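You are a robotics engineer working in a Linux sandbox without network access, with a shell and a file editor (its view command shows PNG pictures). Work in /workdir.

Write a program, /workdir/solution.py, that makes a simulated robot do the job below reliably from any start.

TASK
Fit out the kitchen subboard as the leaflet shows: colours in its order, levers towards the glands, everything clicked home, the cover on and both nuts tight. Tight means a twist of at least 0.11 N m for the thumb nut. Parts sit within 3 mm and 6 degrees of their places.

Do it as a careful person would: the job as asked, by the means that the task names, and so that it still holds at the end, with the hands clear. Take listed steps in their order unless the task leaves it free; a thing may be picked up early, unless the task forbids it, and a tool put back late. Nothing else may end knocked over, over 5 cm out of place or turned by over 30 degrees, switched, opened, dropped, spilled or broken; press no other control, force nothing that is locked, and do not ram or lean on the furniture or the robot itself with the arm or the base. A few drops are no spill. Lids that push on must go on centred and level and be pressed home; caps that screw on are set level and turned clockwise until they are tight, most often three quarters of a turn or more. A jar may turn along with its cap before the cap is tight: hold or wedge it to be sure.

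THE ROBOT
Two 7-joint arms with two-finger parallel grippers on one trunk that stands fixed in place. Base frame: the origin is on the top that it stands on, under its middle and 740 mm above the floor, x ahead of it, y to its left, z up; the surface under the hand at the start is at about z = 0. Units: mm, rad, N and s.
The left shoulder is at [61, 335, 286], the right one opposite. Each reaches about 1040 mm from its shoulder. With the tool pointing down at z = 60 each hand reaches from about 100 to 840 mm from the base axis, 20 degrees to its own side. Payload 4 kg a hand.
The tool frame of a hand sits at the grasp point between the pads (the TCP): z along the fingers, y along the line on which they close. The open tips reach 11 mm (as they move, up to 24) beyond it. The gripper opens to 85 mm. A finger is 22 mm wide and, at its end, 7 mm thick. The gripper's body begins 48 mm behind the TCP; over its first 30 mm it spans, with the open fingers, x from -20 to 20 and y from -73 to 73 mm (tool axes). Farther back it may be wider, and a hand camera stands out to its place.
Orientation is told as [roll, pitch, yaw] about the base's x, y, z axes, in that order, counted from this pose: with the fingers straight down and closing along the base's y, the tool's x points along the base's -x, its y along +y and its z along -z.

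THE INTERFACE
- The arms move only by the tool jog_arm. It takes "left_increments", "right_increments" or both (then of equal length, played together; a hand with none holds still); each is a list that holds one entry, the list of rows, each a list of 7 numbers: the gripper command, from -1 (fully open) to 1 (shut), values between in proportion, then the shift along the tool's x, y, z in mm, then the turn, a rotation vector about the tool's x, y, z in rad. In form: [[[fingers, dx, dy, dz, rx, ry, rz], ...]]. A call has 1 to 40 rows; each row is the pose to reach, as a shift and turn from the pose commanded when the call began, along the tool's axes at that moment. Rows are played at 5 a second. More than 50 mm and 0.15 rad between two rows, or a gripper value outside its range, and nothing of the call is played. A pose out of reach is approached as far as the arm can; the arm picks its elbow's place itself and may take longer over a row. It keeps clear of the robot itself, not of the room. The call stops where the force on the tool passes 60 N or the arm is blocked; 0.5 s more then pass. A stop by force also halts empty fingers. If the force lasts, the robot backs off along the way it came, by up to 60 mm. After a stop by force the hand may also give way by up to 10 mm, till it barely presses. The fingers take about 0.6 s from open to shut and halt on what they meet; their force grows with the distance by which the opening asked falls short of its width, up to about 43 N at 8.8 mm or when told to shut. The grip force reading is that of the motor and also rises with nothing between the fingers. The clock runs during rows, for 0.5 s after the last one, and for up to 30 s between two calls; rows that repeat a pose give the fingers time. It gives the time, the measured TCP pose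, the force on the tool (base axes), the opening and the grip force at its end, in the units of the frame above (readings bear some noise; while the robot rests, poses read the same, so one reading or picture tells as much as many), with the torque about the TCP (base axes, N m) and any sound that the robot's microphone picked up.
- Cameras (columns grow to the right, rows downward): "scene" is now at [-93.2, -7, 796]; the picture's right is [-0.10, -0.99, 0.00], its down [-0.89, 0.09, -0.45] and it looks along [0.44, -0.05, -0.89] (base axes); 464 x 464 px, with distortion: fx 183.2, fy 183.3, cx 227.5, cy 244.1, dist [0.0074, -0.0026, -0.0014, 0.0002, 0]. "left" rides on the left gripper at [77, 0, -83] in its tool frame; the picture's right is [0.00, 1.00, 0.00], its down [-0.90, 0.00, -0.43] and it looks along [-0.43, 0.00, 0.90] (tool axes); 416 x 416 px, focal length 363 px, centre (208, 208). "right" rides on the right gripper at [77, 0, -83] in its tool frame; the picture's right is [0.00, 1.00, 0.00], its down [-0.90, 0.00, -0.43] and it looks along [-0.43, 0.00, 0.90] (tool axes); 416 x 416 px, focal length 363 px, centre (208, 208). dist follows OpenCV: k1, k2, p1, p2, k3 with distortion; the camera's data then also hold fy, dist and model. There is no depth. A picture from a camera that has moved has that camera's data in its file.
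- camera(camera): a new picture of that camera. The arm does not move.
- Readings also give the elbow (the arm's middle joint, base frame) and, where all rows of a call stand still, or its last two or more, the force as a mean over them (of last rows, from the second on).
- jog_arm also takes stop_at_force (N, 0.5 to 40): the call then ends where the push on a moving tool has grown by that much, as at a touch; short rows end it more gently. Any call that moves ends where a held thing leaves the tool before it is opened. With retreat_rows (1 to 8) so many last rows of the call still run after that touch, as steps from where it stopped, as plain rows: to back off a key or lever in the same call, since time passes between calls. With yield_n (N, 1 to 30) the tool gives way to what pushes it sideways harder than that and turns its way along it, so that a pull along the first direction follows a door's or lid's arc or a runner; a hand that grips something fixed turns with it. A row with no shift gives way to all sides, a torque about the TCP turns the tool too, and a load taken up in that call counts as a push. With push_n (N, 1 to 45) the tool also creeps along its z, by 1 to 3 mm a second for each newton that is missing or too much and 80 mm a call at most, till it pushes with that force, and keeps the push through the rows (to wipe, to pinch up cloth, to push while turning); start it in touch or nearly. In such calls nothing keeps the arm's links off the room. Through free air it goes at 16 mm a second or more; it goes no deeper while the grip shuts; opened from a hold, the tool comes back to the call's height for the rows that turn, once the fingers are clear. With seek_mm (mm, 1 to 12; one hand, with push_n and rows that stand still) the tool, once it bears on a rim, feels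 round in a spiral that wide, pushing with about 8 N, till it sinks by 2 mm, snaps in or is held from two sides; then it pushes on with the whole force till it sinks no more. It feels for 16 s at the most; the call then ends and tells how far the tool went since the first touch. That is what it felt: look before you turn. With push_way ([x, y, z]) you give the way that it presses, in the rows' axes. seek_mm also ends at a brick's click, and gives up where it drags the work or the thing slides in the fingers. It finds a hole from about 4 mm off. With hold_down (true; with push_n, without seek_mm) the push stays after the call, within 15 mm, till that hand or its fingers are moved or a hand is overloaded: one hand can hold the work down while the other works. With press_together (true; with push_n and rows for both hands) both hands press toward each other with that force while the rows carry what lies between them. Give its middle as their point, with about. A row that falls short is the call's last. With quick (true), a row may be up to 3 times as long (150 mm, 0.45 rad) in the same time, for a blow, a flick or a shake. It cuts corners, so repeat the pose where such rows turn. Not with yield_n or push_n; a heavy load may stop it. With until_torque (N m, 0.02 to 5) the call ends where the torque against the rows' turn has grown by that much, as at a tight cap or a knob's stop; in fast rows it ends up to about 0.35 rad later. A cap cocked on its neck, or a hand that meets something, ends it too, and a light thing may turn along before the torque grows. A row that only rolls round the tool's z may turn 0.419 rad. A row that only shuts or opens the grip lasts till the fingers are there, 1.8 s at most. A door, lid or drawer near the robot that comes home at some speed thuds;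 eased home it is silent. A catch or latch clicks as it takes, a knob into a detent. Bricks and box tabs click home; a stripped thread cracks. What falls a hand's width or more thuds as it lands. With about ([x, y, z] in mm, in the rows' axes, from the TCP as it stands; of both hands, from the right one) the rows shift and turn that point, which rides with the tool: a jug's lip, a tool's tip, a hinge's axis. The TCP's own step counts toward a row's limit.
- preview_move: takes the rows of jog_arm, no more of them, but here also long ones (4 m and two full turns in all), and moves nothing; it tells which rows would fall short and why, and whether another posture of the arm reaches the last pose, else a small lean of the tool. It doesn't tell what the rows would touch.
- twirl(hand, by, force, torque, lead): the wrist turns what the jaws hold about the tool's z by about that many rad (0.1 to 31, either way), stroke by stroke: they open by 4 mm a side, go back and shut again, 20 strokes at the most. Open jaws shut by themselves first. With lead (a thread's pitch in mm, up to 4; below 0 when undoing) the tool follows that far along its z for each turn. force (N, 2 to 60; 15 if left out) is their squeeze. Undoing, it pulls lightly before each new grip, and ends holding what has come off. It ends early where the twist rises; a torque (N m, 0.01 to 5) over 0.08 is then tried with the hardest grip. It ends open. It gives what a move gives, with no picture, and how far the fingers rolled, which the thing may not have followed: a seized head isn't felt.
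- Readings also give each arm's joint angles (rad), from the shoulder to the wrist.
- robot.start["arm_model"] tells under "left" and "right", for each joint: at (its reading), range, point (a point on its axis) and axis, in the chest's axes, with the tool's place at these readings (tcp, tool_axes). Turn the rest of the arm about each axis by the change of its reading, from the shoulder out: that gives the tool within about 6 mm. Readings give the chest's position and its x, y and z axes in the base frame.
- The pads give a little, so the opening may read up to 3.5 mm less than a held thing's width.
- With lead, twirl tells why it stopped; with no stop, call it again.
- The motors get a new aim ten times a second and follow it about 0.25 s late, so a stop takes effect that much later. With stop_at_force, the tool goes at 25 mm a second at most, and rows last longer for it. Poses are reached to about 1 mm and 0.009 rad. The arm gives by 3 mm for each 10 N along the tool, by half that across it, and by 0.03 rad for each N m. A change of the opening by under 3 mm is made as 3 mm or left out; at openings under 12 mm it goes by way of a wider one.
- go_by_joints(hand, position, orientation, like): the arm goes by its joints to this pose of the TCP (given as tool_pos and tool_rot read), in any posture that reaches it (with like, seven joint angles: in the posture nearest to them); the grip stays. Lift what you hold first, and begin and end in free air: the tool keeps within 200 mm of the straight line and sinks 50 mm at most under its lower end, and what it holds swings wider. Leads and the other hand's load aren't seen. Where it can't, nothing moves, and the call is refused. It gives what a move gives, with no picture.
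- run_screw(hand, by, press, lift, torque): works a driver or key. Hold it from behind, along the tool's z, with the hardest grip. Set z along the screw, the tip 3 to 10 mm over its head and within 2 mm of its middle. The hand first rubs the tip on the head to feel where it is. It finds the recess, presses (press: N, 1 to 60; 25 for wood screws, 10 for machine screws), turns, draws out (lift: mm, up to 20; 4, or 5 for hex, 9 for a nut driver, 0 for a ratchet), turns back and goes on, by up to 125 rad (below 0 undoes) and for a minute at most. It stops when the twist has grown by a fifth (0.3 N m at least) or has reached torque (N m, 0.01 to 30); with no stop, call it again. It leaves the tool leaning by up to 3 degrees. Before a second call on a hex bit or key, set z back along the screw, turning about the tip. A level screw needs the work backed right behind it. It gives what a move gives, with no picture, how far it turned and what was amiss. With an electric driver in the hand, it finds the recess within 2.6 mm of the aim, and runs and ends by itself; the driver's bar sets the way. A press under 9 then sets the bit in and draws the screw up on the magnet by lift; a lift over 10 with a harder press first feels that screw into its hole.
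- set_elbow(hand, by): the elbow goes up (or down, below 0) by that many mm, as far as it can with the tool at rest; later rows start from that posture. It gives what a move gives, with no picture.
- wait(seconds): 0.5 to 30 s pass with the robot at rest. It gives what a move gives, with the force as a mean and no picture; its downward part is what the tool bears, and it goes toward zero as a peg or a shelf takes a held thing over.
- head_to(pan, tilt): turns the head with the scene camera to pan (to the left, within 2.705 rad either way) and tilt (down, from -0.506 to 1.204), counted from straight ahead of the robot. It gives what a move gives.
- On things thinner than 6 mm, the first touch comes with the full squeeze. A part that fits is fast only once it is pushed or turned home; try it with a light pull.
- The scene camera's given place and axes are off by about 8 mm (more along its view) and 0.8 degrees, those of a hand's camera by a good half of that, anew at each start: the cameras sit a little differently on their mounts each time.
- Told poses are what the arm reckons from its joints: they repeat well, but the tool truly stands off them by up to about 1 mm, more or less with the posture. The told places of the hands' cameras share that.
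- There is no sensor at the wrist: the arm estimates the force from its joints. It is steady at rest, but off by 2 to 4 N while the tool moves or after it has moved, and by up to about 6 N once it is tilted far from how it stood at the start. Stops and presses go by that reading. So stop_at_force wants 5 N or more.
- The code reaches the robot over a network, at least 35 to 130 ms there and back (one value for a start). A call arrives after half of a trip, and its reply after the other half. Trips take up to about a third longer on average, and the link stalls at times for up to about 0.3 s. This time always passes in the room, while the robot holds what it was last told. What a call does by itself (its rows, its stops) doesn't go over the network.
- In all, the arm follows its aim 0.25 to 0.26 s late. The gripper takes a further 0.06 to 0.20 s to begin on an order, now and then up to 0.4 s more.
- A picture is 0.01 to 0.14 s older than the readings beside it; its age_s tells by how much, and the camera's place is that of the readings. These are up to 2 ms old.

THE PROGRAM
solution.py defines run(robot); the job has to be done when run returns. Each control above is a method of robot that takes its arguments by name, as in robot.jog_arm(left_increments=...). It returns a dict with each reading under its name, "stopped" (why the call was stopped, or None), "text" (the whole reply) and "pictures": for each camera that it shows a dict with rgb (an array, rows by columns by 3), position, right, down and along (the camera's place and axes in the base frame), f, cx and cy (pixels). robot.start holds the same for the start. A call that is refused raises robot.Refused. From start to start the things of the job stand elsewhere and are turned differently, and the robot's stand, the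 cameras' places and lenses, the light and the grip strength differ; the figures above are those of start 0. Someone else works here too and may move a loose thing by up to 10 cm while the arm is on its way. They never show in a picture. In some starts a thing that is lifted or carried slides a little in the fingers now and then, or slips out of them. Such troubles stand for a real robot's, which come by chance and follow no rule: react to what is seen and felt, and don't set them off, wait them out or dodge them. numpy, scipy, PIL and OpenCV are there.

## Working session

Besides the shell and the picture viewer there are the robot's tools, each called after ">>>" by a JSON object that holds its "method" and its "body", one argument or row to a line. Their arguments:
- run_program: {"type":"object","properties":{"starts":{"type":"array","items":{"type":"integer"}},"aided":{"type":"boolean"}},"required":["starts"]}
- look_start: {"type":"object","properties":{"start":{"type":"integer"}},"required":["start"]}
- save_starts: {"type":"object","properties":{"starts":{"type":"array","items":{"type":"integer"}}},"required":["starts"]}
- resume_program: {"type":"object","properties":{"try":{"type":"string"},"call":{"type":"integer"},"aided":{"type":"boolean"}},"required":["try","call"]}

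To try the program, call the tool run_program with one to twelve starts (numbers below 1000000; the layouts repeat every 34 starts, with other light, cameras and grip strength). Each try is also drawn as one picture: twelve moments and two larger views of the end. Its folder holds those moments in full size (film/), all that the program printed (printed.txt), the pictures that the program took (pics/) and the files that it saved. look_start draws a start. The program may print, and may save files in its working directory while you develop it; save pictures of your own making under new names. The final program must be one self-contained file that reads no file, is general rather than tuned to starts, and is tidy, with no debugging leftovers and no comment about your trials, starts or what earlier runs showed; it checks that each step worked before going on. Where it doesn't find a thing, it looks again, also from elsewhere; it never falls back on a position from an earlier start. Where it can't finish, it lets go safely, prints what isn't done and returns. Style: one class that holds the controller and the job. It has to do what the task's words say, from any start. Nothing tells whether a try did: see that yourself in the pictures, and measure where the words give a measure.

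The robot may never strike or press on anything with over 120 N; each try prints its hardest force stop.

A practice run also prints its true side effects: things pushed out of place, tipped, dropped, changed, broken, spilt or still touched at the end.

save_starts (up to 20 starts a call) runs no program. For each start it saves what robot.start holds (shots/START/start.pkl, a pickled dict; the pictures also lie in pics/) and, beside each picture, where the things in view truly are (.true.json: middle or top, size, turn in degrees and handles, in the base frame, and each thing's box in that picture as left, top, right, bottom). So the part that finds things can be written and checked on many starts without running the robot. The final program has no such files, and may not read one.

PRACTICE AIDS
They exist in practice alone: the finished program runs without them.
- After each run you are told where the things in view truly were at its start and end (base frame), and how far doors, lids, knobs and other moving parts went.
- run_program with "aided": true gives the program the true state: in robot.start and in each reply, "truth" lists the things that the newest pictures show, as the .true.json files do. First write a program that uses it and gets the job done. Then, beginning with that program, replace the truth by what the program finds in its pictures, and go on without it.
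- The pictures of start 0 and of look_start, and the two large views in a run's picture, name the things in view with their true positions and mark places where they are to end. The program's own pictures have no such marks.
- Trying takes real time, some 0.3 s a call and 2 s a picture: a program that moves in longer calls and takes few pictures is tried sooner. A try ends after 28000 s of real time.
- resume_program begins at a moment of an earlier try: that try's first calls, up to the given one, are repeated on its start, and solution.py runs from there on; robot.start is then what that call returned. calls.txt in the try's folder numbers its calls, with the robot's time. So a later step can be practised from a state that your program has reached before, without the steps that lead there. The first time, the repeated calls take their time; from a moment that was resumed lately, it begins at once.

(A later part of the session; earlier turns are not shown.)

>>> {"method": "run_program", "body": {
  "starts": [0],
  "aided": true
}}

```text
start 0: the program ran to its end; ended at 20 s after 21 calls; force stops 0; side effects: none; picture: runs/003_start0/film.png
truly, at the start (base frame, mm): cable gland middle [147.0, -184.0, 10.0], turned -92.0 degrees; board cover middle [398.0, -449.0, 23.0], turned 4.0 degrees; red main switch middle [375.0, 322.0, 38.0], turned -90.0 degrees; black safety module middle [243.0, 367.0, 18.0], turned 101.0 degrees; green breaker middle [347.0, 216.0, 38.0], turned -102.0 degrees; green breaker middle [163.0, 143.0, 38.0], turned -78.0 degrees; blue breaker middle [396.0, 87.0, 38.0], turned -99.0 degrees; blue breaker middle [178.0, 263.0, 38.0], turned -108.0 degrees; blue breaker middle [406.0, 136.0, 38.0], turned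 -80.0 degrees; orange breaker middle [139.0, -32.0, 38.0], turned -89.0 degrees; yellow breaker middle [275.0, 164.0, 38.0], turned -93.0 degrees; yellow breaker middle [156.0, 84.0, 38.0], turned -102.0 degrees; end bracket middle [629.0, 242.0, 5.0], turned 102.0 degrees; blue neutral bar middle [444.0, 383.0, 7.0], turned -169.0 degrees; green earth bar middle [523.0, 241.0, 7.0], turned 37.0 degrees; thumb nut middle [60.0, -101.0, 8.0], turned 38.0 degrees
truly, at the end (base frame, mm): cable gland middle [201.0, -216.0, 10.0], turned 137.0 degrees; cable gland middle [147.0, -184.0, 10.0], turned -92.0 degrees; board cover middle [398.0, -449.0, 23.0], turned 4.0 degrees; red main switch middle [375.0, 322.0, 38.0], turned -90.0 degrees; black safety module middle [243.0, 367.0, 18.0], turned 101.0 degrees; green breaker middle [347.0, 216.0, 38.0], turned -102.0 degrees; green breaker middle [163.0, 143.0, 38.0], turned -78.0 degrees; blue breaker middle [396.0, 87.0, 38.0], turned -99.0 degrees; blue breaker middle [178.0, 263.0, 38.0], turned -108.0 degrees; blue breaker middle [406.0, 136.0, 38.0], turned -80.0 degrees; orange breaker middle [139.0, -32.0, 38.0], turned -89.0 degrees; yellow breaker middle [275.0, 164.0, 38.0], turned -93.0 degrees; yellow breaker middle [156.0, 84.0, 38.0], turned -102.0 degrees; end bracket middle [629.0, 242.0, 5.0], turned 102.0 degrees; blue neutral bar middle [444.0, 383.0, 7.0], turned -169.0 degrees; green earth bar middle [523.0, 241.0, 7.0], turned 37.0 degrees
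 t 12.2 []
go left [620  50 260] err [ 0.  -0.2  0.4] 0.003 None t 13.9 []
go left [300 -80 260] err [-0.6  0.   1.1] 0.0 None t 16.4 []
go left [300 -10 150] err [0.8 0.1 0. ] 0.002 None t 17.9 []
go left [ 300 -140  150] err [-1.1  0.  -0.3] 0.003 None t 19.4 []
[{'name': 'cable gland', 'centre': [201.0, -216.0, 10.0], 'size': [28.0, 11.0, 20.0], 'yaw': 137.0, 'tilt': 0, 'foot_top_z': [0.0, 20.0]}, {'name': 'cable gland', 'centre': [147.0, -184.0, 10.0], 'size': [28.0, 11.0, 20.0], 'yaw': -92.0, 'tilt': 0, 'foot_top_z': [0.0, 20.0]}, {'name': 'board cover', 'centre': [398.0, -449.0, 23.0], 'size': [280.0, 180.0, 46.0], 'yaw': 4.0, 'tilt': 0, 'foot_top_z': [0.0, 46.0]}, {'name': 'red main switch', 'centre': [375.0, 322.0, 38.0], 'size': [36.0, 85.0, 76.0], 'yaw': -90.0, 'tilt': 0, 'foot_top_z': [0.0, 76.0]}, {'name': 'black safety module', 'centre': [243.0, 367.0, 18.0], 'size': [36.0, 85.0, 76.0], 'yaw': 101.0, 'tilt': 90, 'foot_top_z': [0.0, 36.0]}, {'name': 'green breaker', 'centre': [347.0, 216.0, 38.0], 'size': [18.0, 85.0, 76.0], 'yaw': -102.0, 'tilt': 0, 'foot_top_z': [0.0, 76.0]}, {'name': 'green breaker', 'centre': [163.0, 143.0, 38.0], 'size': [18.0, 85.0, 76.0], 'yaw': -78.0, 'tilt': 0, 'foot_top_z': [0.0, 76.0]}, {'name': 'blue breaker', 'centre': [396.0, 87.0, 38.0], 'size': [18.0, 85.0, 76.0], 'yaw': -99.0, 'tilt': 0, 'foot_top_z': [0.0, 76.0]}, {'name': 'blue breaker', 'centre': [178.0, 263.0, 38.0], 'size': [18.0, 85.0, 76.0], 'yaw': -108.0, 'tilt': 0, 'foot_top_z': [0.0, 76.0]}, {'name': 'blue breaker', 'centre': [406.0, 136.0, 38.0], 'size': [18.0, 85.0, 76.0], 'yaw': -80.0, 'tilt': 0, 'foot_top_z': [0.0, 76.0]}, {'name': 'orange breaker', 'centre': [139.0, -32.0, 38.0], 'size': [18.0, 85.0, 76.0], 'yaw': -89.0, 'tilt': 0, 'foot_top_z': [0.0, 76.0]}, {'name':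 'yellow breaker', 'centre': [275.0, 164.0, 38.0], 'size': [18.0, 85.0, 76.0], 'yaw': -93.0, 'tilt': 0, 'foot_top_z': [0.0, 76.0]}, {'name': 'yellow breaker', 'centre': [156.0, 84.0, 38.0], 'size': [18.0, 85.0, 76.0], 'yaw': -102.0, 'tilt': 0, 'foot_top_z': [0.0, 76.0]}, {'name': 'end bracket', 'centre': [629.0, 242.0, 5.0], 'size': [10.0, 52.0, 34.0], 'yaw': 102.0, 'tilt': 90, 'foot_top_z': [0.0, 10.0]}, {'name': 'blue neutral bar', 'centre': [444.0, 383.0, 7.0], 'size': [56.0, 14.0, 21.0], 'yaw': -169.0, 'tilt': 90, 'foot_top_z': [0.0, 14.0]}, {'name': 'green earth bar', 'centre': [523.0, 241.0, 7.0], 'size': [56.0, 14.0, 21.0], 'yaw': 37.0, 'tilt': 90, 'foot_top_z': [0.0, 14.0]}]
```

```bash
cd /workdir; ls -R runs/003_start0 | head -70; cut -c1-400 runs/003_start0/printed.txt | head -70; cat runs/003_start0/calls.txt | cut -c1-200
python3 - <<E
from PIL import Image
import pickle
im=Image.new('RGB',(832*2,832*2))
for i,n in enumerate(['a0','b0','b1','b2']):
    a=Image.fromarray(pickle.load(open(f'/workdir/runs/003_start0/{n}.pkl','rb'))['pictures']['left']['rgb']).rotate(180).resize((832,832),Image.LANCZOS)
    im.paste(a,((i%2)*832,(i//2)*832))
im.save('/tmp/a.png')
E
```

```text
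runs/003_start0:
a0.pkl
b0.pkl
b1.pkl
b2.pkl
b3.pkl
b4.pkl
b5.pkl
c0.pkl
c1.pkl
c2.pkl
calls.txt
film
film.png
pics
printed.txt
solution.py

runs/003_start0/film:
00_0s.png
01_0s.png
02_5s.png
03_5s.png
04_5s.png
05_10s.png
06_10s.png
07_16s.png
08_16s.png
09_16s.png
10_20s.png
11_20s.png

runs/003_start0/pics:
000_left.json
000_left.png
000_right.json
000_right.png
000_scene.json
000_scene.png
003_left.json
003_left.png
006_left.json
006_left.png
008_left.json
008_left.png
010_left.json
010_left.png
013_left.json
013_left.png
015_left.json
015_left.png
017_left.json
017_left.png
020_left.json
020_left.png
022_left.json
022_left.png
024_left.json
024_left.png
[{'name': 'cable gland', 'centre': [147.0, -184.0, 10.0], 'size': [28.0, 11.0, 20.0], 'yaw': -92.0, 'tilt': 0, 'foot_top_z': [0.0, 20.0]}, {'name': 'board cover', 'centre': [398.0, -449.0, 23.0], 'size': [280.0, 180.0, 46.0], 'yaw': 4.0, 'tilt': 0, 'foot_top_z': [0.0, 46.0]}, {'name': 'red main switch', 'centre': [375.0, 322.0, 38.0], 'size': [36.0, 85.0, 76.0], 'yaw': -90.0, 'tilt': 0, 'foot_top_
go right [ 450 -400  330] err [-0.5 -0.1  0.7] 0.003 None t 1.8 []
clock: 1.8
left_tool_pos: [441.7, 127.6, 335.5]
left_tool_rot: [0.0, 0.0, 0.0]
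left_wrist_force: [-0.2, 0.0, 0.0]
left_ft_torque: [0.05, -0.06, 0.01]
left_gripper_width: 85.1
left_grip_force: 0.1
left_joint angles: [0.115, 0.339, -0.532, 1.405, 0.171, 1.443, 2.496]
left_elbow: [196.1, 320.2, 684.2]
right_tool_pos: [449.5, -400.1, 330.7]
right_tool_rot: [0.002, 0.0, 0.002]
right_wrist_force: [0.5, 1.0, 0.3]
right_ft_torque: [-0.07, 0.09, -0.15]
right_gripper_width: 85.1
right_grip_force: 0.1
right_joint angles: [-0.913, 0.363, -1.035, 1.524, 0.312, 1.433, 3.007]
right_elbow: [142.0, -449.0, 680.8]
right joints allow a turn about the tool's z of: [6.283, -0.698]
chest position: [-0.0, -0.1, 285.9]
chest axes: [[1.0, -0.0001, 0.0], [0.0001, 1.0, 0.0], [0.0, 0.0, 1.0]]
head pan, tilt: [-0.105, 1.108]
dict_keys(['stopped', 'text', 'clock', 'left_tool_pos', 'left_tool_rot', 'left_wrist_force', 'left_ft_torque', 'left_gripper_width', 'left_grip_force', 'left_joint angles', 'left_elbow', 'right_tool_pos', 'right_tool_rot', 'right_wrist_force', 'right_ft_torque', 'right_gripper_width', 'right_grip_force', 'right_joint angles', 'right_elbow', "right joints allow a turn about the tool's z of", 'chest
go left [420 -30 330] err [ 0.3 -0.9 -0.4] 0.004 None t 3.4 []
taken dict_keys(['stopped', 'text', 'taken', 'truth', 'pictures'])
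go left [540  50 230] err [0.3 1.2 0. ] 0.003 None t 5.1 []
go left [540 -50 230] err [-0.9 -0.7  0.1] 0.008 None t 6.6 []
go left [ 540 -150  230] err [0.5 0.4 0.5] 0.003 None t 8.3 []
go left [ 620 -150  260] err [-38.6   0.5 -15.1] 0.004 None t 10.3 []
go left [620 -50 260] err [0.5 0.4 0.4] 0.003 None t 12.2 []
go left [620  50 260] err [ 0.  -0.2  0.4] 0.003 None t 13.9 []
go left [300 -80 260] err [-0.6  0.   1.1] 0.0 None t 16.4 []
go left [300 -10 150] err [0.8 0.1 0. ] 0.002 None t 17.9 []
go left [ 300 -140  150] err [-1.1  0.  -0.3] 0.003 None t 19.4 []
[{'name': 'cable gland', 'centre': [201.0, -216.0, 10.0], 'size': [28.0, 11.0, 20.0], 'yaw': 137.0, 'tilt': 0, 'foot_top_z': [0.0, 20.0]}, {'name': 'cable gland', 'centre': [147.0, -184.0, 10.0], 'size': [28.0, 11.0, 20.0], 'yaw': -92.0, 'tilt': 0, 'foot_top_z': [0.0, 20.0]}, {'name': 'board cover', 'centre': [398.0, -449.0, 23.0], 'size': [280.0, 180.0, 46.0], 'yaw': 4.0, 'tilt': 0, 'foot_top_z':
1 1.8 s jog_arm
2 3.4 s jog_arm
3 3.5 s camera
4 5.1 s jog_arm
5 5.2 s camera
6 6.6 s jog_arm
7 6.8 s camera
8 8.3 s jog_arm
9 8.4 s camera
10 10.3 s jog_arm
11 10.4 s camera
12 12.2 s jog_arm
13 12.3 s camera
14 13.9 s jog_arm
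15 14.0 s camera
16 16.4 s jog_arm
17 16.5 s camera
18 17.9 s jog_arm
19 18.0 s camera
20 19.4 s jog_arm
21 19.6 s camera
```

View /tmp/a.png

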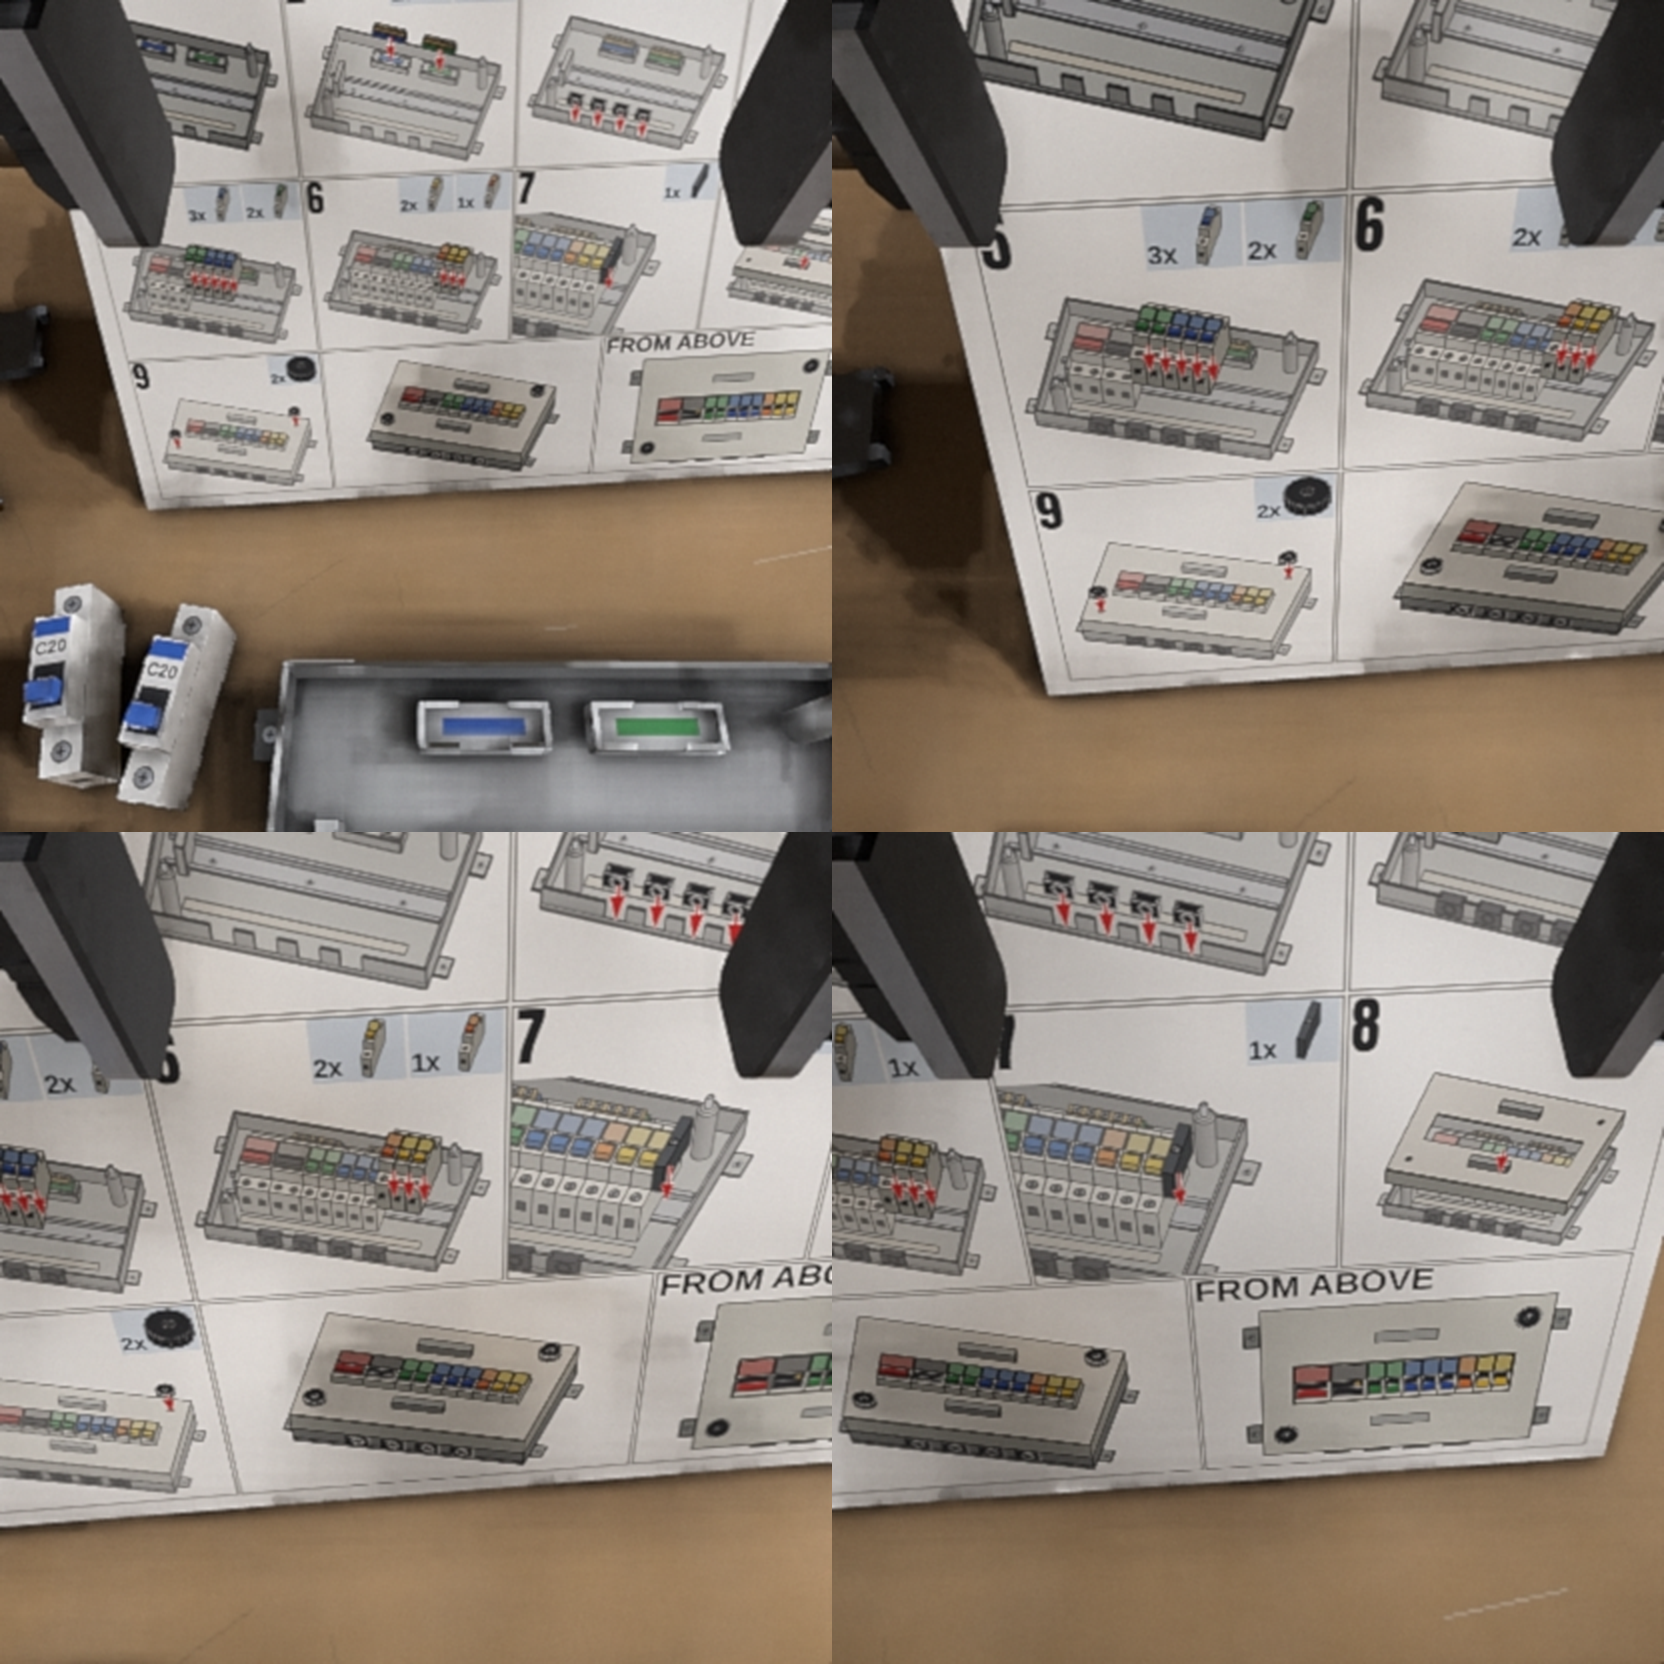

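```bash
cd /workdir; cat > dev/mont.py <<'E'
import sys,pickle,glob,os
from PIL import Image,ImageDraw
import numpy as np
def load(f):
    if f.endswith('.pkl'):
        p=pickle.load(open(f,'rb'))
        p=p['pictures'] if 'pictures' in p else p
        if 'rgb' not in p: p=list(p.values())[0]
        return Image.fromarray(p['rgb'])
    return Image.open(f).convert('RGB')
# usage: mont.py cols size rot files...
cols=int(sys.argv[1]); S=int(sys.argv[2]); rot=int(sys.argv[3]); fs=sys.argv[4:]
rows=(len(fs)+cols-1)//cols
im=Image.new('RGB',(cols*S,rows*S))
for i,f in enumerate(fs):
    a=load(f).rotate(rot); a=a.resize((S,int(S*a.height/a.width)),Image.LANCZOS)
    ImageDraw.Draw(a).text((3,3),os.path.basename(f),fill=(255,255,0))
    im.paste(a,((i%cols)*S,(i//cols)*S))
im.save('/tmp/a.png')
E
cd runs/003_start0; python3 ../../dev/mont.py 2 750 180 b4.pkl c0.pkl c1.pkl c2.pkl
```

```text
(no output)
```

View /tmp/a.png

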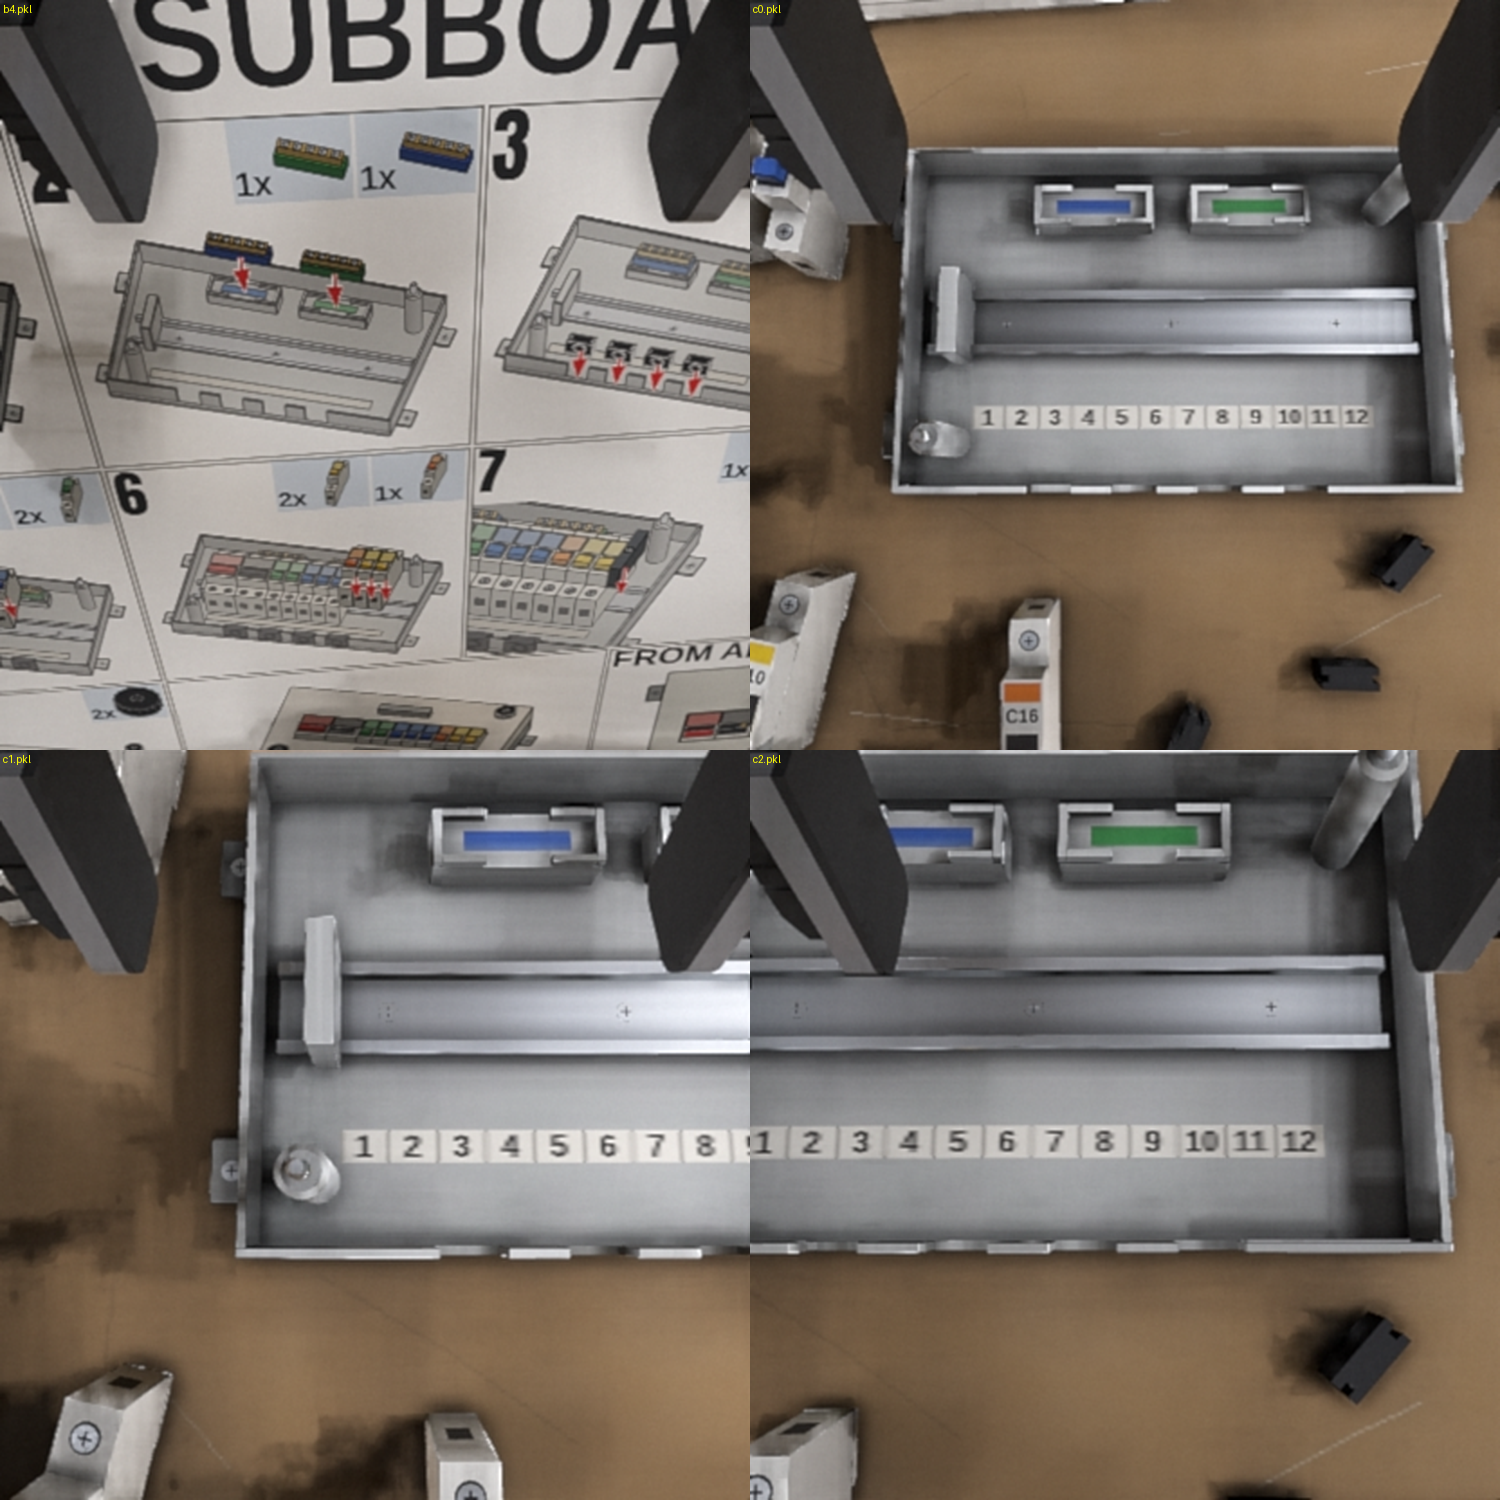

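```bash
cd /workdir; python3 dev/mont.py 5 380 180 $(for i in $(seq 0 19); do echo shots/$i/pics/000_right.png; done); cp /tmp/a.png /tmp/b.png;  python3 - <<E
from PIL import Image
im=Image.new('RGB',(1920,1500))
for k,i in enumerate(range(6,20)):
    a=Image.open(f'/workdir/shots/{i}/pics/000_scene.png').crop((60,90,400,355)).resize((480,374),Image.LANCZOS)
    im.paste(a,((k%4)*480,(k//4)*375))
im.save('/tmp/a.png')
E
```

```text
(no output)
```

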